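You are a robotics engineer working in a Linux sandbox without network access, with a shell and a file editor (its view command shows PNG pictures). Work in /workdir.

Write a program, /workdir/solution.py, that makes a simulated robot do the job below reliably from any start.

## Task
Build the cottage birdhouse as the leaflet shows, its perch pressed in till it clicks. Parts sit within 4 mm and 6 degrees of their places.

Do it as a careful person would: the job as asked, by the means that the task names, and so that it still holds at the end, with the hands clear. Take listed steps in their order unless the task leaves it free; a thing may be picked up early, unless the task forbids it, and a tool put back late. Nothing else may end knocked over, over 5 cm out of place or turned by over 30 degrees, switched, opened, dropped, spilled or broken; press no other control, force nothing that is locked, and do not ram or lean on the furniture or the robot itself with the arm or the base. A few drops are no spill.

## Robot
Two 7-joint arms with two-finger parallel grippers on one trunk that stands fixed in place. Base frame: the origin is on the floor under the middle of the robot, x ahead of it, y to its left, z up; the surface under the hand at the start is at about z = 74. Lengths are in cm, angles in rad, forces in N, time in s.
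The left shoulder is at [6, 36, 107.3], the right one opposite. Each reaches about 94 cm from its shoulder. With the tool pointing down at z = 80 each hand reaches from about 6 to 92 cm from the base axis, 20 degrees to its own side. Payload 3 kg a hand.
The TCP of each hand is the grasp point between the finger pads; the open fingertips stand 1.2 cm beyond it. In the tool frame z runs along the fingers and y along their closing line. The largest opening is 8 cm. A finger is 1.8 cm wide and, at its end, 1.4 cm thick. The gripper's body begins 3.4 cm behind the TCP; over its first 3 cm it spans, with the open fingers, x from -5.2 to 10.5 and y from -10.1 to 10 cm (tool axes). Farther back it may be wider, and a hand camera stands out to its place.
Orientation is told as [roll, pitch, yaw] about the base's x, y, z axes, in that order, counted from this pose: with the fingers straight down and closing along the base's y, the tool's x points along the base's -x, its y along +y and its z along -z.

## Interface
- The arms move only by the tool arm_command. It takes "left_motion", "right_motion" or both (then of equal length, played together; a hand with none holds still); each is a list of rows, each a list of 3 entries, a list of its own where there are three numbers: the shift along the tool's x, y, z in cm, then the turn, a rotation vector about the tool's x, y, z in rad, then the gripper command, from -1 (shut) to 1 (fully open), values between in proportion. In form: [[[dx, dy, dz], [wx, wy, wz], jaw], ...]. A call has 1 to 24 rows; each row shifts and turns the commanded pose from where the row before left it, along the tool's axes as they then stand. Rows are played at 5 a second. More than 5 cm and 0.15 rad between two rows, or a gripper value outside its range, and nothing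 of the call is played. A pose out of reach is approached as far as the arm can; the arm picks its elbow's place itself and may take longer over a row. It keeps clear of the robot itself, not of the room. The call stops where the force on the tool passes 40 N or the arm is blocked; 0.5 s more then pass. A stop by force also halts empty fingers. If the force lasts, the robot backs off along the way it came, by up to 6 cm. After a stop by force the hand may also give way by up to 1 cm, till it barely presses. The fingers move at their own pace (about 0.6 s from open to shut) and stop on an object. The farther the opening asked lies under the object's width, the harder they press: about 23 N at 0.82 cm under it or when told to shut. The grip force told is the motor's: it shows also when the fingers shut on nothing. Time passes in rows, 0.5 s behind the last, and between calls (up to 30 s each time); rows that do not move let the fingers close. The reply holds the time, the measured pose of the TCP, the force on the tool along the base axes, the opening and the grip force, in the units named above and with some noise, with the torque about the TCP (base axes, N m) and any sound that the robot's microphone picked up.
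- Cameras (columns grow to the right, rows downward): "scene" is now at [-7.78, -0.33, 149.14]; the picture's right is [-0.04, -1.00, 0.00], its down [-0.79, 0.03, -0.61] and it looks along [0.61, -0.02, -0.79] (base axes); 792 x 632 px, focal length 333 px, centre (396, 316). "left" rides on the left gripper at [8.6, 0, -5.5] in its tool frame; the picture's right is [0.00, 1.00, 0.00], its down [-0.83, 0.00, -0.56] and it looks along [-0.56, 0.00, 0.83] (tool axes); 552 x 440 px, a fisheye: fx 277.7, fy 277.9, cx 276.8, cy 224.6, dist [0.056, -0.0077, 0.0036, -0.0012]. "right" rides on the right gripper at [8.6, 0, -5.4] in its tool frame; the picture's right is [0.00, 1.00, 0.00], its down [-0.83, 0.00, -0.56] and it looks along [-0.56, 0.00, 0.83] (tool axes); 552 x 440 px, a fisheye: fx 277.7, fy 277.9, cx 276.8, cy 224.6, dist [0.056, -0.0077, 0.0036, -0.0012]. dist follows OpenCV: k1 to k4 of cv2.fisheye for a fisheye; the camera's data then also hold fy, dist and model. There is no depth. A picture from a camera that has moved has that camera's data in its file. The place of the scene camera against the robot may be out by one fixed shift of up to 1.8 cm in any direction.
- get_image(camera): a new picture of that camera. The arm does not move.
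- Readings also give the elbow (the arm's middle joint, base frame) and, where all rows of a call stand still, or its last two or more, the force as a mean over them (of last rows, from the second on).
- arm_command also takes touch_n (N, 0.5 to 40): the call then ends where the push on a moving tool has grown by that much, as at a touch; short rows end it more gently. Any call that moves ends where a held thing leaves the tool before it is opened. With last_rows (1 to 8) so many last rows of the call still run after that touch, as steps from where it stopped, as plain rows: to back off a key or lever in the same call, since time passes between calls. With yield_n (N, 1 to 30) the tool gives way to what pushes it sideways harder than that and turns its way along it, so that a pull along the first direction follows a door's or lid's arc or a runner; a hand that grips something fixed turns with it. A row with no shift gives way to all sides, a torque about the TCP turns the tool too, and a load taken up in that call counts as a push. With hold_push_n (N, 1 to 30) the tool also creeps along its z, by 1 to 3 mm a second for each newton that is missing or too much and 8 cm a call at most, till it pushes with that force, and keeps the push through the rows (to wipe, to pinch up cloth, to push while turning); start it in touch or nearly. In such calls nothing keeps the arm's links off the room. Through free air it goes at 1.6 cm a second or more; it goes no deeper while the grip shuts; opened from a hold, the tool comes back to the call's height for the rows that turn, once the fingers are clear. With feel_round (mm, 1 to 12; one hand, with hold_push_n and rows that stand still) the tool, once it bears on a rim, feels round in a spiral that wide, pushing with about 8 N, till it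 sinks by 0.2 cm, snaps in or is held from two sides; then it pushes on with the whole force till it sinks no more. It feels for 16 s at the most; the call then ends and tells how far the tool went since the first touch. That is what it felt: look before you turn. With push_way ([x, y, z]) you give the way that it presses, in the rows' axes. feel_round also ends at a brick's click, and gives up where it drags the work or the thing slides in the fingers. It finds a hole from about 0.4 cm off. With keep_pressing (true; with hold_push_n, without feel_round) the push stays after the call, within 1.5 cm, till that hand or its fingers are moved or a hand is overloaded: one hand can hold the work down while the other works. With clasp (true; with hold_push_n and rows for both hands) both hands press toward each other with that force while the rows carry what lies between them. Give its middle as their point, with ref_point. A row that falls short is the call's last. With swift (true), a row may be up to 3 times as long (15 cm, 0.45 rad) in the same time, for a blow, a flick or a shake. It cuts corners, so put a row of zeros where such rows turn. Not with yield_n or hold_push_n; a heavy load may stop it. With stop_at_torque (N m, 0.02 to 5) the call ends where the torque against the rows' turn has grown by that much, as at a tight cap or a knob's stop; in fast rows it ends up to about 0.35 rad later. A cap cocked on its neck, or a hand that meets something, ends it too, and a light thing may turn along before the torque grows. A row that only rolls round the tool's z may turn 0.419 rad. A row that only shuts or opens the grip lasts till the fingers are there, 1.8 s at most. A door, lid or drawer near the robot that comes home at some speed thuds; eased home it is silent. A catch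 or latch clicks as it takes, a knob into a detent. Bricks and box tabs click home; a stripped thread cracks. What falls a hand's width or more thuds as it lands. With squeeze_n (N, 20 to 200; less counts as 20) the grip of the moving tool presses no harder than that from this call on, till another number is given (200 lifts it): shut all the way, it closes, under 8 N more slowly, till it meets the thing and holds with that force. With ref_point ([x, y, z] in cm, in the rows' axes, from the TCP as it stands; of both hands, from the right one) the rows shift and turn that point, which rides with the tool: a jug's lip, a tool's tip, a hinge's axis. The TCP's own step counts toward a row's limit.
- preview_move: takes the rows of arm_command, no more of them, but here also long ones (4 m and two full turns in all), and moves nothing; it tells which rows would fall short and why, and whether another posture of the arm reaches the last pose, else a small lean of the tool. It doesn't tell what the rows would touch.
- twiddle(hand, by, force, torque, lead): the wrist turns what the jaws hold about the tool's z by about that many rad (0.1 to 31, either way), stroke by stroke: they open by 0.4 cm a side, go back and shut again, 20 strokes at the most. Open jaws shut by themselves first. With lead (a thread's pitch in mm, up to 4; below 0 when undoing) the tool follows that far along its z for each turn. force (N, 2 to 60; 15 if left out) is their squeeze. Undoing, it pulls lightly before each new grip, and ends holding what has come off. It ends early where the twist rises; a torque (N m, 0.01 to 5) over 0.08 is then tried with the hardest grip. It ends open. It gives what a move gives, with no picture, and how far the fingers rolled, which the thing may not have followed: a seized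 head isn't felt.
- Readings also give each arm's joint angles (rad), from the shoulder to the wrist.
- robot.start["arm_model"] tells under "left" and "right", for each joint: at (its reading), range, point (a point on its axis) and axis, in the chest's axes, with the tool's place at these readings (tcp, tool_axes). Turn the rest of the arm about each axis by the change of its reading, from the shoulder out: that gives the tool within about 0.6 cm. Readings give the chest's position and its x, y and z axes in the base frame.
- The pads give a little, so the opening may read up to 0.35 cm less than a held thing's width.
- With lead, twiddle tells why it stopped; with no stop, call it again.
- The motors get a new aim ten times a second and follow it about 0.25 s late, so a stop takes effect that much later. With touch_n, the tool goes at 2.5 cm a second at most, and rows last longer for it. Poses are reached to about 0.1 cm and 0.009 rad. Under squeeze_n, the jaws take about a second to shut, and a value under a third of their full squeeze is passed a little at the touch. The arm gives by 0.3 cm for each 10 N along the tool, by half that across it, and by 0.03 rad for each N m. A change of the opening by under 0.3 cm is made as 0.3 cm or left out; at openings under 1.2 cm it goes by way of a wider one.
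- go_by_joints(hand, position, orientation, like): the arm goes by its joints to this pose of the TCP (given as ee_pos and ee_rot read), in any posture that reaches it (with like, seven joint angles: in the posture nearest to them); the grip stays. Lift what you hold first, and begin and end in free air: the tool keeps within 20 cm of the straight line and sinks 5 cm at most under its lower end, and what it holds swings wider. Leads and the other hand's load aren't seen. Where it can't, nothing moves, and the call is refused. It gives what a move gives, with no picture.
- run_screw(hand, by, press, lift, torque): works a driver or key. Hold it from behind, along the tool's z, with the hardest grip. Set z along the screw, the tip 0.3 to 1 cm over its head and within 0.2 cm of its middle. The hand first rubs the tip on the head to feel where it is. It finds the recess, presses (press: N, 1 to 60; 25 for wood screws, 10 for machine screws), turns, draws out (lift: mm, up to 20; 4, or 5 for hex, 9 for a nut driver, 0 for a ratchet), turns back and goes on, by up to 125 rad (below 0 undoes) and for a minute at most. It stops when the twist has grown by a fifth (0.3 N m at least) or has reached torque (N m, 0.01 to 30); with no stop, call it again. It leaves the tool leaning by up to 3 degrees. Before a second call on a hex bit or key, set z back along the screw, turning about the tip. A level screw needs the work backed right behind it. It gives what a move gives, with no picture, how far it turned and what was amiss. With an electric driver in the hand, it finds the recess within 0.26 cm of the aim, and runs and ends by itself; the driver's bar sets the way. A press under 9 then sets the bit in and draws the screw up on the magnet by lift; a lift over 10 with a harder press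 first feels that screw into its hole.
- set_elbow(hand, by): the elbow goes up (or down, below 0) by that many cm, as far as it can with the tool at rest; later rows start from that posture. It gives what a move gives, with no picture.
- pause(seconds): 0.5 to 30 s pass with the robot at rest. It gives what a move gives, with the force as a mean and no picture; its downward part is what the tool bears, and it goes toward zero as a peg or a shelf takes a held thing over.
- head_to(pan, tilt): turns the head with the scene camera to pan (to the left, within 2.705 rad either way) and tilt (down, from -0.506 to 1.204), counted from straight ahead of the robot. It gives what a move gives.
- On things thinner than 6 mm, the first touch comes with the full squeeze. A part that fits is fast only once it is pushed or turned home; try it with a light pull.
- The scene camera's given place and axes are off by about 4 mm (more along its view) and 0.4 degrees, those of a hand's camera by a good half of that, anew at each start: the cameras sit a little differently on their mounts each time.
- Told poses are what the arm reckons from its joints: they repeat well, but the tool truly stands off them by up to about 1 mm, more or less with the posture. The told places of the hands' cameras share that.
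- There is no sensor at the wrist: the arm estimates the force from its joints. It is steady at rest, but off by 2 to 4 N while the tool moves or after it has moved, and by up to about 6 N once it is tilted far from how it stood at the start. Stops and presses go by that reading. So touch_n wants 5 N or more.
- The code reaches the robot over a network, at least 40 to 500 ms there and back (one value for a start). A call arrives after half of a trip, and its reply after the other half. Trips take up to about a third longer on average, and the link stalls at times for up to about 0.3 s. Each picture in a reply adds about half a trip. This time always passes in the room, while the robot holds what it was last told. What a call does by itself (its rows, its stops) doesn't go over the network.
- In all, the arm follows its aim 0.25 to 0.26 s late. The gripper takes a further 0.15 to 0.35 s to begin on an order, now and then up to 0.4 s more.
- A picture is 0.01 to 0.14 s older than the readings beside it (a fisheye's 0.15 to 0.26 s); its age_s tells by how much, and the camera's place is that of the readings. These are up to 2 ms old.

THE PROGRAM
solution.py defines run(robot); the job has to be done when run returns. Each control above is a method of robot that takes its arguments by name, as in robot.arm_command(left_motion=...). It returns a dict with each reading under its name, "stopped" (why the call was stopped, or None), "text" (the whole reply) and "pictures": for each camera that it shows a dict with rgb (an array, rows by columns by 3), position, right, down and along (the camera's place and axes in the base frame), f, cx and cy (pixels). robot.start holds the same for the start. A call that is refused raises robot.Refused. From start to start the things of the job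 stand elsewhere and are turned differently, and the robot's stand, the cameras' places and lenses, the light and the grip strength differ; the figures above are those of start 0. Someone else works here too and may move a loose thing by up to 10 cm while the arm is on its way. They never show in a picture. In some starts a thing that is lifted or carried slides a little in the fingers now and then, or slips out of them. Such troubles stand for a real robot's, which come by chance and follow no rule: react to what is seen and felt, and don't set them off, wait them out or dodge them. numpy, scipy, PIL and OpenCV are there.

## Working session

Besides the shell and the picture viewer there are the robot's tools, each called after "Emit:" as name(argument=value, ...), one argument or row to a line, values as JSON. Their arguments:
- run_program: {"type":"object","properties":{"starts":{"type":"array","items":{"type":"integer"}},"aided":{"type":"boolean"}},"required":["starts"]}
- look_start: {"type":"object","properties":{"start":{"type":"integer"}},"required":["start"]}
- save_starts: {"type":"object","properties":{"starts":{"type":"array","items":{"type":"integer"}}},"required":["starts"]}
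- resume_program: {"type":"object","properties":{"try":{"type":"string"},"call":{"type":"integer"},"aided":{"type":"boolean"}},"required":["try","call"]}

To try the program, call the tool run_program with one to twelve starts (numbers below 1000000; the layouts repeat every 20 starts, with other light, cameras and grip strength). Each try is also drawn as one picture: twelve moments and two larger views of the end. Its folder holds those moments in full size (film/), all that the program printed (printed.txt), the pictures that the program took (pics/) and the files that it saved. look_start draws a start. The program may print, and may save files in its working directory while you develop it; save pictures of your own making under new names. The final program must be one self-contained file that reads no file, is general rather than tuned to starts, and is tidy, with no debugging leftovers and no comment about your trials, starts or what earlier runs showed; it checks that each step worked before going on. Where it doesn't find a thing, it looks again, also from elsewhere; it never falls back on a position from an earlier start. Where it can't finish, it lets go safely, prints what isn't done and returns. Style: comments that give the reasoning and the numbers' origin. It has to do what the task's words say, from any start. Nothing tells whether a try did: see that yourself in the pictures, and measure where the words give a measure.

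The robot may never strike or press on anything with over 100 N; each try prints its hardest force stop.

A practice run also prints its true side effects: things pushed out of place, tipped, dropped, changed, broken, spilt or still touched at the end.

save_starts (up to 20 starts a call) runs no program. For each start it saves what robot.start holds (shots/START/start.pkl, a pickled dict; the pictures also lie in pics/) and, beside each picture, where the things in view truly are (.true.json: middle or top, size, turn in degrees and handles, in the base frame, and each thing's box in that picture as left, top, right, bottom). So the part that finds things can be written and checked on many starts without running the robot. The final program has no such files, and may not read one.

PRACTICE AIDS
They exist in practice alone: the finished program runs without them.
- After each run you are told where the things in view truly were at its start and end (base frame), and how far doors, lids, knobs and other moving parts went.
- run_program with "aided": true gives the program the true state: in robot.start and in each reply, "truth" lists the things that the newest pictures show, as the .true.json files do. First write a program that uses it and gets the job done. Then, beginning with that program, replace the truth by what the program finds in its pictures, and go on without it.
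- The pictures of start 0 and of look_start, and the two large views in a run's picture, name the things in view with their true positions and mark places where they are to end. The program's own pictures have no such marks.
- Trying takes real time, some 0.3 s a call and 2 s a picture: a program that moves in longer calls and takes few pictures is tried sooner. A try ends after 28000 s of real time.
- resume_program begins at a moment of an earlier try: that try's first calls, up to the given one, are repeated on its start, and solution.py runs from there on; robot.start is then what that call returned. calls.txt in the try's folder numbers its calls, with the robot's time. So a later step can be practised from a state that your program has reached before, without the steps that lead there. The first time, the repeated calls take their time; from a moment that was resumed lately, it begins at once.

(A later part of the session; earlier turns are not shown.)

```bash
cd /workdir && cat src/70_hands.py
```

```text
# ------------------------------------------------------------------------------------------------- handling things

# Where a part does not go in at the measured place, it is tried beside it, by about the joint's play and then twice that.
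NUDGES = [(0, 0), (0, 0)] + [(r * x, r * y) for r in (0.08, 0.16) for x, y in ((0, 1), (0, -1), (1, 0), (-1, 0))]
Plan = collections.namedtuple('Plan', 'home grasp pick place')     # posture to set out in, grasp, the two tool poses


class Hands(Bench):
    """Picking things up, laying them down and putting them into their seats."""

    def __init__(self, robot):
        super().__init__(robot)
        self.failures = []                   # tool poses that did not work out; others are tried before them

    def options(self, arm, thing, pose, grasp, way=Z):
        """Yields (cost, tool pose) for each clear way to have the hand on a thing at `pose`, coming from `way`."""
        spared = (thing, thing.holder, self.base)
        for tool in sorted((pose @ T @ grasp.tool for T in thing.shape.turns), key=lambda T: abs(heading(T))):
            room = min(self.room(arm, shift(*(k * way)) @ tool, grasp.opening, spared, 1.5) for k in (0, 2.5, 7))
            for home in range(len(arm.homes)) if room > 0.25 else ():
                q = arm.posture(tool, home)
                if q is not None and self.arm_room(arm, q) > 1:
                    failures = sum(np.less(apart(tool, T), (2.0, 0.3)).all() for T in self.failures)
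                    yield np.sum((q - arm.homes[home]) ** 2) / 4 + (home > 0) + 3 * (1.5 - room + failures), tool
                    break

    def plan(self, arm, thing, targets, grasps, way=Z):
        """The best way to bring a thing to one of the targets, or None."""
        pairs, plans = [], []
        for grasp in grasps:
            picks = list(itertools.islice(self.options(arm, thing, thing.pose, grasp), 5))
            places = [option for target in targets if picks
                      for option in itertools.islice(self.options(arm, thing, target, grasp, way), 5)]
            pairs += [(grasp.cost + a + b, grasp, pick, place) for a, pick in picks for b, place in places]
        for cost, grasp, pick, place in sorted(pairs, key=lambda pair: pair[0])[:12]:
            for home in range(len(arm.homes)):
                q = arm.posture(pick, home)
                if q is None or any(price <= cost + 0.3 * home for price, _ in plans):
                    continue
                arch = arm.arch(q, pick, place, max(pick[2, 3], place[2, 3]) + 8)
                if arch and arch.slack > 0 and min(self.arm_room(arm, q), self.arm_room(arm, arch.joints)) > 1:
                    # Near a stop, or with the wrist stretched straight, the arm follows its aim less well.
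                    slack = min(arch.slack, arm.chain.slack(q), abs(q[5]), abs(arch.joints[5]))
                    plans.append((cost + 0.3 * home + 12 * max(0.3 - slack, 0), Plan(home, grasp, pick, place)))
        return min(plans, key=lambda plan: plan[0], default=(0, None))[1]

    def fetch(self, arm, thing, targets, grasps, way=Z):
        """Picks a thing up. Its `goal` is then the pose, of the targets and their equals, that the grip is meant for."""
        if not arm.calibrated:
            self.calibrate(arm)
        for _ in range(5):
            plan = self.plan(arm, thing, targets, grasps, way)
            if plan is None:
                raise OutOfReach(f'there is no way to take the {thing.name}')
            home, grasp, pick, place = plan
            dbg('plan', thing.name, arm.side, home, pick[:3, 3], round(heading(pick) / DEG), round(heading(place) / DEG))  #dbg
            self.park(arm, home)
            grip, expected = inv(thing.pose) @ pick, thing.pose
            self.failures.append(pick)
            self.travel(arm, raised(pick, 7), grasp.opening)
            # Only a thing that was seen just now, from straight above, and found where it should be, is reached for.
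            if self.relocate(arm, thing) and np.less(apart(thing.pose, expected), (1.0, 0.15)).all():
                break
            self.failures.pop()
        else:
            raise Trouble(f'the {thing.name} does not stay put')
        # A part that leans in its rack is gripped as if it stood straight; the pads then straighten it.
        pick = upright(thing.pose, thing.holder.pose @ thing.seat if thing.holder else levelled(thing.shape, thing.pose)) @ grip
        arm.settle(raised(pick, 5))
        arm.go(pick, 0.6, touch_n=8)
        arm.grip(0)
        dbg('width', thing.name, arm.reading('grip_width'), arm.reading('force'), arm.reading('grip_force'))  #dbg
        if not -0.45 < arm.opening - grasp.width < 0.25:
            arm.grip(grasp.opening)
            raise Trouble(f'the jaws missed the {thing.name}')
        self.failures.pop()
        lift = 2.5 if thing.holder else 1.0                        # out of the rack, or just off the table
        thing.origin = thing.holder, thing.seat if thing.holder else thing.local
        thing.local = thing.seat = inv(grip)
        thing.holder, thing.goal, arm.load, arm.width = arm, place @ inv(grip), thing, arm.opening
        arm.go(raised(arm.aim, lift), 0.6)

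    def release(self, arm, holder, way=Z, length=6.0):
        """Opens by 5 mm a side, which disturbs no neighbour, and draws back."""
        if arm.load:
            arm.load.put(arm.load.pose, holder)
            arm.load = None
        arm.grip(arm.width + 1.0)
        arm.go(shift(*(length * way)) @ arm.aim, 1.5)

    def move(self, thing, targets):
        """Lays a thing down elsewhere on the table, with the nearer arm that can."""
        grasps = thing.shape.handles or thing.shape.grasps
        for arm in sorted(self.arms, key=lambda arm: -arm.sign * (thing.middle[1] - 10)):
            self.park(self.partner(arm))
            self.park(arm)
            if self.plan(arm, thing, targets, grasps):
                self.fetch(arm, thing, targets, grasps)
                self.lay_down(arm, thing.goal)
                self.relocate(arm, thing)
                return
        raise OutOfReach(f'there is no way to move the {thing.name}')

    def lay_down(self, arm, pose, holder=None):
        """Lowers the held thing to a pose on the table, or in its rack, and lets go of it there."""
        height = 2.5 if holder else 1.0
        self.travel(arm, raised(pose, height) @ inv(arm.load.local))
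        for x, y in NUDGES[1:] if holder else NUDGES[:1]:
            arm.go(raised(pose @ shift(x, y), height) @ inv(arm.load.local), 0.8)
            if arm.feel(-Z, height + 0.05, 0.2, 7) < 0.4:
                break
        self.release(arm, holder)

    def put_back(self, arm):
        holder, local = arm.load.origin
        arm.load.seat = local
        self.lay_down(arm, holder.pose @ local if holder else local, holder)

    def sight(self, arm, also=()):
        """Measures the held part and the base in one picture, so that the camera's own errors cancel."""
        view, thing = arm.look(), arm.load
        self.base.local, thing.local = levelled(BASE, self.base.local), thing.seat
        for other in also:
            other.local = other.seat
        fits = self.measure(view, {thing: SLID, self.base: LYING, **dict.fromkeys(also, KNOWN)}, (14, 9, 5, 3, 2))
        self.base.local, slid = levelled(BASE, fits[self.base][1]), fits[thing][1]
        # One picture tells depth poorly, so small changes in the grip are not believed in full.
        if np.linalg.norm(carry(slid, thing.shape.corners) - carry(thing.seat, thing.shape.corners), axis=1).max() > 0.25:
            thing.local = thing.seat = slid
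        fits = self.measure(view, {thing: HELD, self.base: LYING, **dict.fromkeys(also, SEATED)}, (4, 3, 2, 2))
        if max(fits[other][0] for other in (self.base, *also)) < 0.4:
            self.relocate(arm, self.base)
            raise Trouble('the base was not where it should be')
        if fits[thing][0] < 0.25:
            raise Trouble(f'the {thing.name} does not sit in the fingers as it should')
        for other, (support, local) in fits.items():
            if support > 0.3 or other is self.base:
                other.local = local
        return view

    def line_up(self, arm, seat, tip, height, way, also=()):
        """Brings the held part's `tip` to `height` over where it enters. `seat` gives the part's aim in the room."""
        thing = arm.load
        for attempt in range(5):
            view = self.sight(arm, also=also)
            want, have = shift(*(height * way)) @ seat(), view.tool @ thing.local
            error = carry(want, tip) - carry(have, tip)
            askew = rotvec(want @ inv(have))
            dbg('line_up', error.round(3), askew.round(3))  #dbg
            across = np.linalg.norm(np.cross(error, way))
            if np.linalg.norm(askew) > 0.012 and attempt < 2:
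                arm.settle(want @ inv(thing.local))
                continue
            if across > 0.025 or abs(error @ way) > 0.1:
                arm.glide(shift(*error) @ arm.aim, 0.8)
            if across < 0.15:
                return
        raise Trouble(f'the {thing.name} will not line up')

    def insert(self, arm, seat, depth, hosts=()):
        """Puts the held part down into its seat, which is `depth` deep. `hosts` are the parts that take it, if not the
        base: the two posts for a wall, the roof for the finch."""
        thing = arm.load
        tip = (0, 0, thing.shape.corners[:, 2].min())

        def aim():
            if len(hosts) != 2:
                return hosts[0].pose @ inv(hosts[0].seat) @ seat if hosts else self.base.pose @ seat
            a, b = (carry(post.pose, (0, 0, POST_TOP)) for post in hosts)
            yaw = yaw_of(self.base.pose @ seat)
            return flat(*(a + b)[:2] / 2, self.base.pose[2, 3], yaw + wrap(np.arctan2(*(b - a)[1::-1]) - yaw, np.pi))

        self.travel(arm, raised(self.base.pose @ seat, depth + 2.5) @ inv(thing.local))
        self.sight(arm, hosts)
        arm.settle(raised(aim(), depth + 0.4) @ inv(thing.local))
        first = min(depth, 1.6)
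        for x, y in NUDGES:
            self.line_up(arm, lambda: aim() @ shift(x, y), tip, depth + 0.4, Z, hosts)
            left = arm.feel(-Z, first + 0.5, 0.12, 7)
            dbg('left', round(left, 2), arm.reading('force'))  #dbg
            if left < 0.4:
                break
            arm.go(raised(arm.aim, first + 0.5 - left), 0.5)
        else:
            raise Trouble(f'the {thing.name} does not go in')
        if depth > first:
            left = arm.feel(-Z, depth - first + left - 0.5, 0.4, 8)
            left = arm.feel(-Z, 0.5 + left, 0.12, 7)
            dbg('left', round(left, 2), arm.reading('force'))  #dbg
            if left > 0.4:
                raise Trouble(f'the {thing.name} sticks {left:.1f} cm above its seat')
        self.release(arm, self.base)
        dbg('rel', (inv(seat) @ thing.local)[:3, 3])  #dbg

    def in_seat(self, arm, thing, seat):
        """Looks, also from farther up, whether a part that has left the hand sits in its seat."""
        before = thing.holder, thing.local, thing.seat
        thing.holder, thing.local, thing.seat = self.base, seat, seat
        for height in (0, 5):
            arm.go(raised(arm.aim, height), 2.0, slack=1.5)
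            if thing in self.locate(arm.look(), self.base):
                return True
        thing.holder, thing.local, thing.seat = before
        return False

    def search_for(self, arm, thing):
        """Finds a thing that has got away. It is first looked for where it came from, if that is right below it."""
        holder, local = thing.origin
        thing.put(levelled(thing.shape, thing.pose))
        if holder and np.linalg.norm((holder.pose @ local - thing.pose)[:2, 3]) < 2:
            thing.holder, thing.local, thing.seat = holder, local, local
        self.relocate(arm, thing)
```

```bash
cd /workdir && cat src/80_job.py
```

```text
# --------------------------------------------------------------------------------------------------------- the job

# A step of the leaflet: the hand that does it, the part, its seat on the base, and how far it goes down into that.
Step = collections.namedtuple('Step', 'side shape seat depth')
ENTRANCE_SEAT, ROOF_SEAT = flat(0, -2.5, 0), HOUSE @ shift(z=PEAK + ROOF_THICK)
STEPS = [Step('right', CAKE, raised(CAKE_HOLE, -WELL), WELL), Step('right', PLUG, raised(HOUSE, -WELL), WELL),
         *[Step('left', POST, socket, TENON) for socket in SOCKETS], Step('left', GABLE, flat(0, 7.5, 0), POST_TOP),
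         *[Step('left', WINDOW, flat(x, 2.5, 0, 90 * DEG), POST_TOP) for x in (5.5, -5.5)],
         Step('left', ENTRANCE, ENTRANCE_SEAT, POST_TOP), Step('right', PERCH, ENTRANCE_SEAT @ BOSS, PERCH_TENON),
         *[Step('right', FENCE, raised(slot, -SLOT_DEPTH), SLOT_DEPTH) for slot in SLOTS],
         Step('right', ROOF, ROOF_SEAT, 1.6), Step('right', FINCH, ROOF_SEAT, PEG)]
SMALL = (CAKE, PLUG, PERCH, FINCH)           # the parts that lie about loose and are easily moved out of the way
# While the perch is pressed in, the open fingers of the other hand stand behind the rear posts, at about its height. That
# hand leans away from the gable, and less so where the arm would not reach. It comes down from HOVER.
BACKINGS = [tool_at((0, 10.0, 8.5), 90 * DEG, lean * DEG) for lean in (20, 12)]
HOVER = shift(0, 1.0, 7)


class Job(Hands):
    """The steps of the leaflet."""

    clicked = False                          # whether the perch was heard to click

    def loose(self, shape):
        return [thing for thing in self.every(shape) if thing.holder is not self.base]

    def targets(self, task):
        """Where a step's part is to go, and from which side."""
        return [self.base.pose @ task.seat], -self.base.pose[:3, 1] if task.shape is PERCH else Z

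    def fits(self, thing, pose, room, spared=()):
        """Would the thing lie on the table at this pose, with that much room round it?"""
        return within(carry(pose, thing.shape.corners)[:, :2], self.table, 2.5) and all(
            gap(thing.shape, pose, other.shape, other.pose, room) >= room
            for other in self.things if other is not thing and other.shape not in spared)

    def backing(self, arm):
        """The pose, in the base's frame, in which that arm can back the house; None if there is none."""
        for T in BACKINGS:
            tool, above = self.base.pose @ T, self.base.pose @ HOVER @ T
            if arm.posture(above) is not None and arm.posture(tool) is not None and min(
                    self.room(arm, tool, 8, self.riders(self.base)), self.arm_room(arm, arm.posture(tool))) > 1.5:
                return T
        return None

    def able(self, task, thing):
        """Yields each arm that can get a step's part to its seat, the handier first, with the grasps that allow it."""
        targets, way = self.targets(task)
        for arm in sorted(self.arms, key=lambda arm: arm.side != task.side):
            if task.shape is not PERCH or self.backing(self.partner(arm)) is not None:
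                grasps = [grasp for grasp in task.shape.grasps if any(self.options(arm, thing, targets[0], grasp, way))]
                if grasps:
                    yield arm, grasps

    def can_take(self, arm, thing, grasps):
        return any(any(self.options(arm, thing, thing.pose, grasp)) for grasp in grasps)

    def rehearse(self, site):
        """Goes through the job in thought, with the base at `site`. Returns the small parts that would first have to
        be moved, or None if the hands would lack room in any case."""
        before, everything = [(thing, thing.local, thing.holder) for thing in self.things], self.things
        blocking = [t for t in everything if t.shape in SMALL and gap(BASE, site, t.shape, t.pose, 1.5) < 1.5]
        self.base.local, self.things = site, [thing for thing in everything if thing not in blocking]
        try:
            for task in STEPS:
                things = [t for t in everything if t.shape is task.shape and t.holder is not self.base]
                thing = next((t for arm, grasps in self.able(task, things[0]) for t in things
                              if t in blocking or self.can_take(arm, t, grasps)), None)
                if thing is None:
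                    if task.shape not in SMALL or not any(self.able(task, things[0])):
                        _DBG['why'] = task.shape.name, any(self.able(task, things[0]))  #dbg
                        return None
                    thing = things[0]
                    blocking.append(thing)
                thing.local, thing.holder = task.seat, self.base
                self.things += [thing] * (thing not in self.things)
            return blocking
        finally:
            self.things = everything
            for thing, local, holder in before:
                thing.local, thing.holder = local, holder

    def choose_site(self):
        """The perch goes in from the front, so the base has to face the robot, where both arms reach well: that is
        round x = 52, y = -2. Returns the site and the parts that have to be moved first."""
        here = levelled(BASE, self.base.pose)
        sites = [here] + [flat(x, y, here[2, 3], yaw * DEG) for x in range(44, 68, 2) for y in range(-24, 14, 2)
                          for yaw in (-90, -102, -78)]
        small = [thing for thing in self.things if thing.shape in SMALL]
        movable = [t for t in small if any(self.can_take(arm, t, t.shape.handles or t.shape.grasps) for arm in self.arms)]
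        ranked = []
        for site in sites:
            x, y, askew = *site[:2, 3], abs(wrap(yaw_of(site) + 90 * DEG))
            if askew < 16 * DEG and self.fits(self.base, site, 1.5, SMALL):
                ranked.append((np.hypot(x - 52, y + 2) / 5 + askew / (8 * DEG) + (site is not here), site))
        best, cost = None, np.inf
        for price, site in sorted(ranked, key=lambda r: r[0]):
            # Moving a part aside counts as much as 10 cm off the best place. A near thing is not worth more thought.
            if price + 2 * sum(gap(BASE, site, t.shape, t.pose, 1.5) < 1.5 for t in small) < cost - 1:
                blocking = self.rehearse(site)
                if blocking is not None and set(blocking) <= set(movable) and price + 2 * len(blocking) < cost:
                    best, cost = (site, blocking), price + 2 * len(blocking)
        if best is None:
            raise Trouble('there is no room for the house')
        return best

    def set_aside(self, thing, site):
        """Lays a part where it is in nobody's way, and can easily be taken when the house stands at `site`."""
        task, house = next(task for task in STEPS if task.shape is thing.shape), Thing(HOUSE_SPACE, site)
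        arm, rest = getattr(self, task.side), levelled(thing.shape, thing.pose)
        spots = [flat(x, y * arm.sign, 0, yaw * DEG) @ shift(*-carry(rest, thing.shape.middle)[:2]) @ rest
                 for x in range(36, 72, 3) for y in range(-9, 62, 3) for yaw in range(0, 360, 45)]
        # It is best not carried far, and turned so that the hand can come with little turn of its wrist.
        spots.sort(key=lambda T: apart(T, rest)[0] / 10 + apart(T, rest)[1] / 2 + min(
            heading(T @ U @ grasp.tool) ** 2 for U in thing.shape.turns[:4] for grasp in thing.shape.grasps))
        self.things.append(house)
        good = list(itertools.islice((T for T in spots if self.fits(thing, T, 3.0) and any(
            cost < 3 for grasp in thing.shape.grasps for cost, _ in self.options(arm, thing, T, grasp))), 6))
        self.things.remove(house)
        self.move(thing, good)

    def place_base(self):
        for arm in self.arms:
            self.retire(arm)
        site, blocking = self.choose_site()
        dbg('site', site[:2, 3], round(yaw_of(site) / DEG), [t.name for t in blocking])  #dbg
        for thing in blocking:
            self.set_aside(thing, site)
        for _ in range(4):
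            distance, angle = apart(self.base.pose, site)
            if distance < 0.8 and angle < 4 * DEG:
                return
            try:
                self.move(self.base, [site])
            except OutOfReach:               # the wrist can't do a half turn in one go; the base is square enough for two
                self.move(self.base, [site @ T for T in QUARTER_TURNS[1::2]])
        raise Trouble('the base does not get to its place')

    def take(self, task):
        """Picks up a part for a step, and returns the arm that holds it."""
        for arm in self.arms:
            self.park(arm)
        targets, way = self.targets(task)
        for attempt in range(2):
            things = self.loose(task.shape)
            for arm, grasps in self.able(task, things[0]):
                for thing in things:
                    if self.plan(arm, thing, targets, grasps, way):
                        self.fetch(arm, thing, targets, grasps, way)
                        return arm
            if attempt or things[0].holder:
                raise OutOfReach(f'there is no way to take the {task.shape.name}')
            self.set_aside(things[0], self.base.pose)

    def fit(self, task):
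        """Does one step of the leaflet."""
        arm = next((arm for arm in self.arms if arm.load), None) or self.take(task)
        way = self.targets(task)[1]
        thing = arm.load
        seat = min((task.seat @ T for T in thing.shape.turns), key=lambda T: apart(self.base.pose @ T, thing.goal)[1])
        hosts = self.every(ROOF) if task.shape is FINCH else [
            post for post in self.every(POST) if task.depth == POST_TOP and apart(post.seat, seat)[0] < 6]
        try:
            if task.shape is PERCH:
                self.press_perch(arm)
            else:
                self.insert(arm, seat, task.depth, hosts)
        except Dropped as trouble:           # it may have dropped right into its seat
            print(trouble)
            self.release(arm, None, way, 3)
        if not self.in_seat(arm, thing, seat):
            self.search_for(arm, thing)
            raise Trouble(f'the {thing.name} was not in its place')

    def press_perch(self, arm):
        """The house slides at 8 N and the perch takes up to 25 N, so the other hand stands behind the house."""
        helper, wall = self.partner(arm), self.every(ENTRANCE)[0]
        out = -self.base.pose[:3, 1]
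        self.travel(arm, shift(*(4 * out)) @ wall.pose @ BOSS @ inv(arm.load.local))
        self.sight(arm, [wall])
        backing, out = self.backing(helper), -self.base.pose[:3, 1]
        if backing is None:
            raise Trouble('the house can not be backed where it stands')
        self.travel(helper, self.base.pose @ HOVER @ backing, 8)
        try:
            helper.go(self.base.pose @ shift(0, 1.0, 0) @ backing, 0.6, touch_n=7)
            helper.go(self.base.pose @ backing, 0.3)
            self.enter_boss(arm, wall, out)
            # Steps of 2 mm add about 5 N each. The robot would stop by itself at 40 N.
            rest = arm.reading('force') @ out - 7
            for _ in range(14):
                if arm.heard('snap', 'click') or arm.reading('force') @ out - rest > 32:
                    break
                arm.glide(shift(*(-0.2 * out)) @ arm.aim, 0.2)
                dbg('press', arm.pose[:3, 3], arm.reading('force'), arm.reply[helper.side + '_force'], arm.opening)  #dbg
            if not arm.heard('snap', 'click'):
                arm.feel_round(-out, 30)
            self.clicked = arm.heard('snap', 'click')
            # It is let go where it is: any pull on a perch that is fast would take the wall along.
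            arm.glide(shift(*(0.3 * out)) @ arm.pose, 0.2)
            self.release(arm, self.base, out, 3)
        finally:
            helper.glide(shift(*(-1.0 * out)) @ helper.aim, 0.5)
            helper.glide(helper.lifted(helper.aim, helper.aim[2, 3] + 9), 2.0)
            self.park(helper)

    def enter_boss(self, arm, wall, out):
        """Brings the perch's tenon into its hole, as far as it goes with a light push."""
        perch, start = arm.load, PERCH_TENON + 0.3
        arm.settle(shift(*(start * out)) @ wall.pose @ BOSS @ inv(perch.local))
        for attempt, (x, z) in enumerate(NUDGES[1:]):
            self.line_up(arm, lambda: wall.pose @ BOSS @ shift(x, 0, z), (0, PERCH_TENON, 0), start, out, [wall])
            before = arm.aim
            if arm.feel(-out, start + 0.3, 0.1, 7) > 0.6 and attempt % 3 == 2:
                arm.feel_round(-out, 9)
            if arm.heard('snap', 'click'):
                return
            # The house may have slid, so the picture has to tell how far the tenon is in.
            self.base.local = self.measure(arm.look(), {self.base: LYING}, (12, 8, 5, 3, 2))[self.base][1]
            dbg('perch', (inv(wall.pose @ BOSS) @ perch.pose)[:3, 3], arm.reading('force'))  #dbg
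            if (inv(wall.pose @ BOSS) @ perch.pose)[1, 3] > -0.4:
                return
            arm.glide(before, 0.4)
        arm.go(shift(*(2 * out)) @ arm.aim, 1.0)
        raise Trouble('the perch does not find its hole')

    def steps(self):
        counts = collections.Counter()
        steps = [('survey', self.survey), ('base', self.place_base)]
        for task in STEPS:
            counts[task.shape] += 1
            number = str(counts[task.shape]) if sum(s.shape is task.shape for s in STEPS) > 1 else ''
            steps.append((f'{task.shape.name} {number}'.strip(), functools.partial(self.fit, task)))
        return steps

    def recover(self, trouble, afresh):
        """Gets the hands off whatever they may touch, and finds what has slipped out of them. To begin `afresh`, a
        part is put back, and will be taken in another way."""
        for arm in self.arms:
            if arm.pose[2, 3] < TABLE + 25:
                arm.glide(arm.lifted(arm.aim, arm.aim[2, 3] + 6), 1.0, touch_n=10)
            if arm.load and afresh:
                self.failures.append(arm.load.goal @ inv(arm.load.local))
                self.put_back(arm)
        if isinstance(trouble, Dropped):
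            trouble.arm.grip(8)
            self.search_for(trouble.arm, trouble.thing)

    def attempt(self, name, action, tries=7):
        """Tries a step till it has worked. Tells whether it has."""
        trouble = None
        for k in range(tries):
            try:
                if trouble:
                    self.recover(trouble, k % 3 == 0)
                action()
                return True
            except (Trouble, self.robot.Refused) as error:
                print(f'{name}: {error}')
                trouble = error
        return False

    def retire(self, arm):
        """Takes a hand out of the way; what it still holds goes back to where it came from."""
        if arm.load:
            self.put_back(arm)
        self.park(arm)

    def work(self, steps):
        """Each step builds on those before it, so the work ends at the first that can't be done."""
        undone = [name for name, _ in itertools.dropwhile(lambda step: self.attempt(*step), steps)]
        for arm in self.arms:
            self.attempt(f'{arm.side} hand', functools.partial(self.retire, arm), 3)
        if not self.clicked and 'perch' not in undone:
            undone.append('the click of the perch')
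        print('Not done: ' + ', '.join(undone) if undone else 'The birdhouse is built.')


def run(robot):
    job = Job(robot)
    job.work(job.steps())
```

```bash
cd /workdir && cat src/30_vision.py src/40_find.py
```

```text
# ------------------------------------------------------------------------------------------------------- pictures

class View:
    """One picture with its camera."""

    def __init__(self, picture):
        self.rgb = picture['rgb'].astype(np.float32)
        self.light = (self.rgb / self.rgb.mean()) ** 2.2           # only in linear light does blur leave edges in place
        self.focal = np.array([picture['f'], picture.get('fy', picture['f'])])
        self.centre = np.array([picture['cx'], picture['cy']]) - 0.5   # told from the first pixel's corner
        self.dist = picture['dist'] if picture.get('model') == 'fisheye' else None
        self.pose = frame(picture['position'], [picture[k] for k in ('right', 'down', 'along')])
        self.screens = []                    # (shape, pose) of what rides with the camera and blocks its view
        self.arm = self.tool = self.search = None
        self.channels = {}

    def pixels(self, points):
        """Where points, given in the camera's frame, fall in the picture."""
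        xy, z = points[..., :2], points[..., 2:]
        if self.dist is None:
            return self.centre + self.focal * xy / np.maximum(z, 1e-3)
        r = np.linalg.norm(xy, axis=-1, keepdims=True) + 1e-9
        angle = np.minimum(np.arctan2(r, z), 1.5)
        return self.centre + self.focal * xy / r * angle * np.polyval([*self.dist[::-1], 1.0], angle ** 2)

    def project(self, points):
        return self.pixels(carry(inv(self.pose), points))

    def sight(self, uv):
        """The direction, in the room, in which a pixel looks."""
        xy = (uv - self.centre) / self.focal
        if self.dist is not None:
            r = angle = np.linalg.norm(xy) + 1e-9
            for _ in range(5):
                angle = r / np.polyval([*self.dist[::-1], 1.0], angle ** 2)
            xy = xy / r * np.tan(min(angle, 1.5))
        return self.pose[:3, :3] @ unit(np.array([*xy, 1.0]))

    def shows(self, uv, margin=3):
        """Which pixels lie in the picture? A fisheye's corners are black beyond 1.07 rad from its axis."""
        size = np.array(self.rgb.shape[1::-1])
        inside = ((uv >= margin) & (uv < size - 1 - margin)).all(axis=-1)
        if self.dist is not None:
            inside &= np.linalg.norm((uv - self.centre) / self.focal, axis=-1) < 1.1
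        return inside

    def channel(self, name):
        if name not in self.channels:
            mixes = {'R': (1, 0, 0), 'G': (0, 1, 0), 'white': (0, 0, 1), 'blue': (-1, 0, 1), 'yellow': (0.5, 0.5, -0.4),
                     'red': (0.6, -1.2, 0), 'warm': (1, -1, 0), 'unblue': (0, 0, -1), 'grey': (0.3, 0.4, 0.3)}
            self.channels[name] = self.light @ np.array(mixes[name], np.float32)
        return self.channels[name]


def sample(image, uv):
    """The image's values at a two-dimensional array of pixel places."""
    uv = uv.astype(np.float32)
    return cv2.remap(image, uv[..., 0], uv[..., 1], cv2.INTER_CUBIC, borderMode=cv2.BORDER_REPLICATE)


class Sighting:
    """The edge points of a shape that a view should show, and where the picture has edges near them."""

    def __init__(self, view, shape, in_camera, screens, creases):
        eye = inv(in_camera)[:3, 3]
        sight = eye - shape.points
        sight /= np.linalg.norm(sight, axis=1, keepdims=True)
        facing1, facing2 = (sight * shape.face1).sum(axis=1), (sight * shape.face2).sum(axis=1)
        is_mark = shape.mark != 0
        outline = (facing1 > 0) != (facing2 > 0)
        crease = (np.minimum(facing1, facing2) > 0.15) & ((shape.face1 * shape.face2).sum(axis=1) < 0.5)
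        use = np.where(is_mark, facing1 > 0.2, outline | (crease & creases))
        use &= np.abs((sight * shape.tangent).sum(axis=1)) < 0.97
        uv = view.pixels(carry(in_camera, shape.points))
        use &= view.shows(uv) & (carry(in_camera, shape.points)[:, 2] > 1)
        k = np.flatnonzero(use)
        k = k[~shape.hides(eye, shape.points[k] + 0.03 * sight[k], -0.005)]
        for other, pose in screens:
            to_other = inv(pose) @ view.pose @ in_camera
            k = k[~other.hides(carry(to_other, eye), carry(to_other, shape.points[k]), 0.2)]
        self.view, self.points, self.tones = view, shape.points[k], shape.tones[k]
        self.k = k  #dbg
        ahead = view.pixels(carry(in_camera, self.points + 0.01 * shape.tangent[k])) - uv[k]
        ahead /= np.linalg.norm(ahead, axis=1, keepdims=True)
        outward = np.where(is_mark[k, None], shape.face2[k], shape.face1[k] + shape.face2[k])
        outward = view.pixels(carry(in_camera, self.points + 0.01 * outward)) - uv[k]
        self.normal = ahead[:, ::-1] * [1, -1]
        self.normal *= np.where((self.normal * outward).sum(axis=1) < 0, -1, 1)[:, None]
        self.sign = np.where(is_mark, shape.mark, outline)[k]      # 0: either side may be the brighter
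        self.uv = uv[k]

    def search(self, reach):
        """Takes for each point the best edge within `reach` pixels across it: strong, near and the right way round."""
        if not len(self.points):
            self.found, self.weight, self.seen = np.zeros(0, bool), np.zeros(0), self.uv
            return
        t = np.arange(-reach - 1.5, reach + 1.51, 0.5)
        line = self.uv[:, None] + t[:, None] * self.normal[:, None]
        beside = self.normal[:, None, ::-1] * [1, -1]
        drop = np.zeros((len(line), len(t) - 4))
        for tones in np.unique(self.tones):
            for signed in (True, False):
                k = np.flatnonzero((self.tones == tones) & ((self.sign != 0) == signed))
                for tone in (tones.split() if signed else ['G']) if len(k) else ():
                    profile = np.mean([sample(self.view.channel(tone), line[k] + s * beside[k]) for s in (-1, 0, 1)], axis=0)
                    change = profile[:, :-4] - profile[:, 4:]
                    drop[k] = np.maximum(drop[k], change * self.sign[k, None] if signed else np.abs(change))
        # A step is judged as the eye and the grain see it, against the brightness round it.
        drop /= 2.2 * np.maximum(sample(self.view.channel('grey'), line).mean(axis=1, keepdims=True), 0.05) ** 0.55
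        t, left, middle, right = t[3:-3], drop[:, :-2], drop[:, 1:-1], drop[:, 2:]
        merit = np.minimum(middle, 0.25) * np.exp(-0.5 * (t / reach) ** 2) * ((middle >= left) & (middle > right))
        rows, best = np.arange(len(merit)), merit.argmax(axis=1)
        left, middle, right = left[rows, best], middle[rows, best], right[rows, best]
        offset = t[best] + 0.25 * (right - left) / np.maximum(2 * middle - left - right, 1e-6)
        self.found = merit[rows, best] > 0.025                     # the grain makes steps of about 0.02
        self.weight = self.found * np.clip(middle / 0.15, 0, 1) * np.where(self.sign == 0, 0.5, 1.0)
        self.seen = self.uv + np.where(self.found, offset, 0.0)[:, None] * self.normal

    def misses(self, in_camera):
        return ((self.view.pixels(carry(in_camera, self.points)) - self.seen) * self.normal).sum(axis=1)


def align(subjects, place, spread, reaches=(8, 5, 3, 2, 2), creases=True):
    """Moves models till their edges lie on the pictures' edges.

    `subjects` lists (view, shape, screens); place(x) gives each shape's pose in its camera for the unknowns x, whose
    likely sizes are `spread`. Returns x and, for each subject, the share of its edge points that the picture bears out.
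    """
    # Blur and glare make a thing look a little larger or smaller than it is. That is one more unknown for each.
    n, spread = len(spread), np.r_[spread, [0.4] * len(subjects)]
    x = np.zeros(len(spread))
    for reach in reaches:
        sightings = [Sighting(view, shape, T, screens, creases and reach <= 2)
                     for (view, shape, screens), T in zip(subjects, place(x[:n]))]
        if sum(len(s.points) for s in sightings) < 8:
            return x[:n], np.zeros(len(subjects))
        for s in sightings:
            s.search(reach)
        weight = np.concatenate([s.weight for s in sightings])

        def misses(x):
            return np.concatenate([s.misses(T) + grown * s.sign for s, T, grown in zip(sightings, place(x[:n]), x[n:])])

        miss, start = misses(x), x.copy()
        J = np.column_stack([(misses(x + 1e-4 * e) - miss) / 1e-4 for e in np.eye(len(x))])
        for scale in (0.6, 0.4, 0.25, 0.2, 0.2):
            w = weight / (1 + ((miss + J @ (x - start)) / (scale * reach)) ** 2) ** 2
            # Neighbouring points share their errors, so each counts as if it were good to a whole pixel only.
            x = np.linalg.solve(J.T @ (w[:, None] * J) + np.diag(spread ** -2.0), J.T @ (w * (J @ start - miss)))
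    _DBG['align'] = sightings, place(x[:n]), J, w; _DBG['x'] = x  #dbg
    good = np.split(np.abs(misses(x)) < 1.0, np.cumsum([len(s.points) for s in sightings]))
    return x[:n], np.array([np.sum(s.found & ok) / max(len(ok), 20) for s, ok in zip(sightings, good)])


# -------------------------------------------------------------------------------------------------- finding things

# Each colour as ranges of log(red / green), log(blue / green) and log(green), all counted from the table's brown. That
# takes out the light's and the camera's cast. The ranges lie round what the parts show, with room for shade.
COLOURS = {'table': ((-0.16, 0.16), (-0.2, 0.2), (-1.0, 0.7)), 'green': ((-1.3, -0.65), (-0.45, 0.25), (-0.4, 3)),
           'blue': ((-1.4, -0.65), (0.42, 1.4), (-0.4, 3)), 'white': ((-0.66, -0.18), (0.06, 0.8), (0.2, 3)),
           'red': ((0.6, 2.0), (0.1, 1.3), (-2, 1)), 'yellow': ((-0.45, 0.25), (-2.5, -0.65), (-0.3, 3)),
           'seed': ((-0.5, -0.18), (-0.45, 0.17), (0.95, 3)), 'wood': ((-0.13, 0.25), (-0.65, -0.12), (0.2, 1.4)),
           'rack': ((-0.08, 0.3), (-0.7, -0.17), (-0.7, 1.4)), 'peat': ((-0.32, -0.03), (0.09, 0.45), (-1.3, -0.15))}


def likeness(logs, colour):
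    """For each pixel, from 0 to 1, how well it agrees with a colour."""
    low, high = np.array(COLOURS[colour], np.float32).T
    return np.clip(0.5 + np.minimum(logs - low, high - logs) / np.float32([0.1, 0.12, 0.3]), 0, 1).min(axis=-1)


class Search:
    """Seeks things in one view by their colours and silhouettes."""

    def __init__(self, view, table=None):
        self.view, self.bounds, self.maps = view, table, {}
        light = cv2.GaussianBlur(view.light, (0, 0), 0.8) + 0.01
        logs = np.log(light / light[..., 1:2])[..., [0, 2, 1]]
        logs[..., 2] = np.log(light[..., 1])
        # The table's brown is the commonest one straight ahead; then its slow changes over the picture are followed.
        uv = view.project(np.mgrid[40:90, -50:50, TABLE:TABLE + 1].reshape(3, -1).T)
        ahead = logs[tuple(uv[view.shows(uv)].astype(int).T[::-1])]
        brown = ahead[(ahead[:, 0] > 0.3) & (ahead[:, 0] < 1.3) & (ahead[:, 1] < -0.3)]
        logs -= np.median(brown, axis=0) if len(brown) else 0
        self.bare = likeness(logs, 'table')
        self.logs = logs - cv2.blur(logs * self.bare[..., None], (61, 61)) / (cv2.blur(self.bare, (61, 61))[..., None] + 0.02)
        self.open = np.ones(logs.shape[:2], np.uint8)              # the pixels that nothing else accounts for
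        if table is not None:
            rim = carry(shift(*table.mean(axis=0), TABLE), np.column_stack([
                rectangle(*(np.array(TABLE_SIZE) + 3)), np.zeros(4)]))
            rim = np.vstack([along(a, b, 2.0) for a, b in zip(rim, np.roll(rim, -1, axis=0))])
            self.open = cv2.fillPoly(self.open * 0, [view.project(rim).astype(np.int32)], 1)
        self.field = self.open

    def reopen(self, known):
        """Leaves all to the search but what the hand and the known things, given as (shape, pose), hide."""
        self.open = self.field.copy()
        for shape, pose in self.view.screens + known:
            self.cover(shape, pose)

    def like(self, colour):
        if colour not in self.maps:
            self.maps[colour] = likeness(self.logs, colour)
        return self.maps[colour]

    def table(self):
        """The table's nearest right and farthest left corner: where a rectangle of its size is most like it."""
        grid = np.stack(np.meshgrid(np.arange(10, 125.0), np.arange(-90, 90.0), [TABLE], indexing='ij'), axis=-1)[:, :, 0]
        like = sample(self.bare, self.view.project(grid)) - 0.3
        fits = cv2.matchTemplate(like, np.ones(TABLE_SIZE, np.float32), cv2.TM_CCORR)
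        corner = grid[np.unravel_index(fits.argmax(), fits.shape)][:2]
        return np.array([corner, corner + TABLE_SIZE])

    def paint(self, image, outlines, value, origin=(0, 0)):
        for uv in outlines:
            cv2.fillConvexPoly(image, cv2.convexHull(np.int32(16 * (uv - origin))), value, cv2.LINE_8, 4)

    def cover(self, shape, pose):
        """Takes a known thing out of the search. Its edges are drawn piece by piece, as a fisheye bends them."""
        free = np.ones_like(self.open)
        for solid in shape.solids:
            points = solid.corners[solid.hull.simplices]
            points = np.concatenate([points, (points + np.roll(points, 1, axis=1)) / 2], axis=1)
            self.paint(free, self.view.project(carry(pose, points)), 0)
        self.open &= cv2.erode(free, np.ones((5, 5), np.uint8))

    def overlap(self, shape, pose):
        """From 0 to 1, how well each of the shape's colours fills its silhouette and keeps within it."""
        outlines = [[self.view.project(carry(pose, s)) for s in solids] for _, solids in shape.patches]
        uv = np.vstack([uv for patch in outlines for uv in patch])
        band = int(np.clip(0.15 * np.ptp(uv, axis=0).max(), 3, 8))
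        low = np.maximum(uv.min(axis=0) - band, 0).astype(int)
        high = np.minimum(uv.max(axis=0) + band + 1, self.open.shape[::-1]).astype(int)
        if (high - low < 2 * band).any():
            return 0.0
        window = np.s_[low[1]:high[1], low[0]:high[0]]
        labels, score = np.zeros_like(self.open[window]), 1.0
        for k, patch in enumerate(outlines):
            self.paint(labels, patch, k + 1, low)
        for k, (colour, _) in enumerate(shape.patches):
            inside, like = np.uint8(labels == k + 1), self.like(colour)[window] * self.open[window]
            near = cv2.dilate(inside, np.ones((2 * band + 1, 2 * band + 1), np.uint8))
            area = (inside * (0.4 + 0.6 * self.open[window])).sum()            # what is hidden counts a little against
            score *= 2 * (like * inside).sum() / (area + (like * near).sum() + 1)
        return score ** (1 / len(shape.patches))

    def seeds(self, shape, rest):
        """Places to start from, under the thickest clusters of each of the shape's colours: (place, pose about it)."""
        size = 0.4 * shape.radius * self.view.focal[0] / (1.2 * (self.view.pose[2, 3] - TABLE))
        for colour, solids in shape.patches:
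            middle = carry(rest, np.vstack(solids).mean(axis=0))
            dense = cv2.GaussianBlur(self.like(colour) * self.open, (0, 0), np.clip(size, 1.5, 20))
            rows, columns = np.nonzero((dense == cv2.dilate(dense, np.ones((7, 7)))) & (dense > 0.03))
            for k in np.argsort(-dense[rows, columns])[:4]:
                sight = self.view.sight(np.array([columns[k], rows[k]]))
                if sight[2] < -0.2:
                    point = self.view.pose[:3, 3] + sight * (middle[2] - self.view.pose[2, 3]) / sight[2]
                    yield point[:2], shift(-middle[0], -middle[1]) @ rest

    def sharpen(self, shape, pose):
        """Fits the edges of a shape that lies on the table, and of what stands in it. Returns support and pose."""
        parts, middle = [(shape, np.eye(4))] + shape.stock, carry(pose, shape.middle)

        def moved(x):
            return about(middle, flat(x[0], x[1], 0, x[2])) @ pose

        subjects = [(self.view, part, self.view.screens + [(other, pose @ U) for other, U in parts if U is not T])
                    for part, T in parts]
        x, support = align(subjects, lambda x: [inv(self.view.pose) @ moved(x) @ T for _, T in parts],
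                           [0.5, 0.5, 0.1], (4, 3, 2))
        return support.mean(), moved(x)


def find(shape, searches):
    """The pose in which the shape best matches all the views, or None if it matches none of them well."""
    def score(place, rest):
        if np.abs(wrap(yaw_of(place) - shape.yaws)).min() > 10 * DEG and not len(shape.points):
            return 0.0
        corners = carry(place @ rest, shape.corners)[:, :2]
        if searches[0].bounds is not None and not within(corners, searches[0].bounds, -3):
            return 0.0
        return sum(search.overlap(shape, place @ rest) ** 2 for search in searches)

    starts, found = [], []
    for point, rest in (seed for search in searches for rest in shape.rests for seed in search.seeds(shape, rest)):
        tries = [flat(*point, 0, yaw) for yaw in shape.yaws]
        starts += sorted(((score(place, rest), place, rest) for place in tries), key=lambda t: -t[0])[:3]
    for best, place, rest in sorted(starts, key=lambda t: -t[0])[:10]:
        # The longest stride is about the pitch of a rack, where the match has false peaks.
        for stride in np.array([0.45, 0.16, 0.08, 0.04, 0.45, 0.08, 0.04, 0.02]) * max(shape.radius, 4):
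            moves = [flat(x, y, 0, yaw / shape.radius) for x, y, yaw in stride * np.vstack([np.eye(3), -np.eye(3)])]
            for _ in range(6):
                better, moved = max(((score(place @ move, rest), place @ move) for move in moves), key=lambda m: m[0])
                if better <= best:
                    break
                best, place = better, moved
        found.append((best, place, rest))
    best, place, rest = max(found, key=lambda f: f[0], default=(0, None, None))
    if best == 0:
        return None
    search = max(searches, key=lambda s: s.overlap(shape, place @ rest))
    overlap = search.overlap(shape, place @ rest)
    if overlap < 0.45 or not len(shape.points):
        return place @ rest if overlap >= 0.45 else None
    # Some silhouettes hardly change with a quarter or half turn, as the base's and the perch's. The edges decide.
    tries = [place @ T @ rest for T in QUARTER_TURNS if search.overlap(shape, place @ T @ rest) > 0.8 * overlap]
    return max((search.sharpen(shape, T) for T in tries), key=lambda t: t[0])[1]
```

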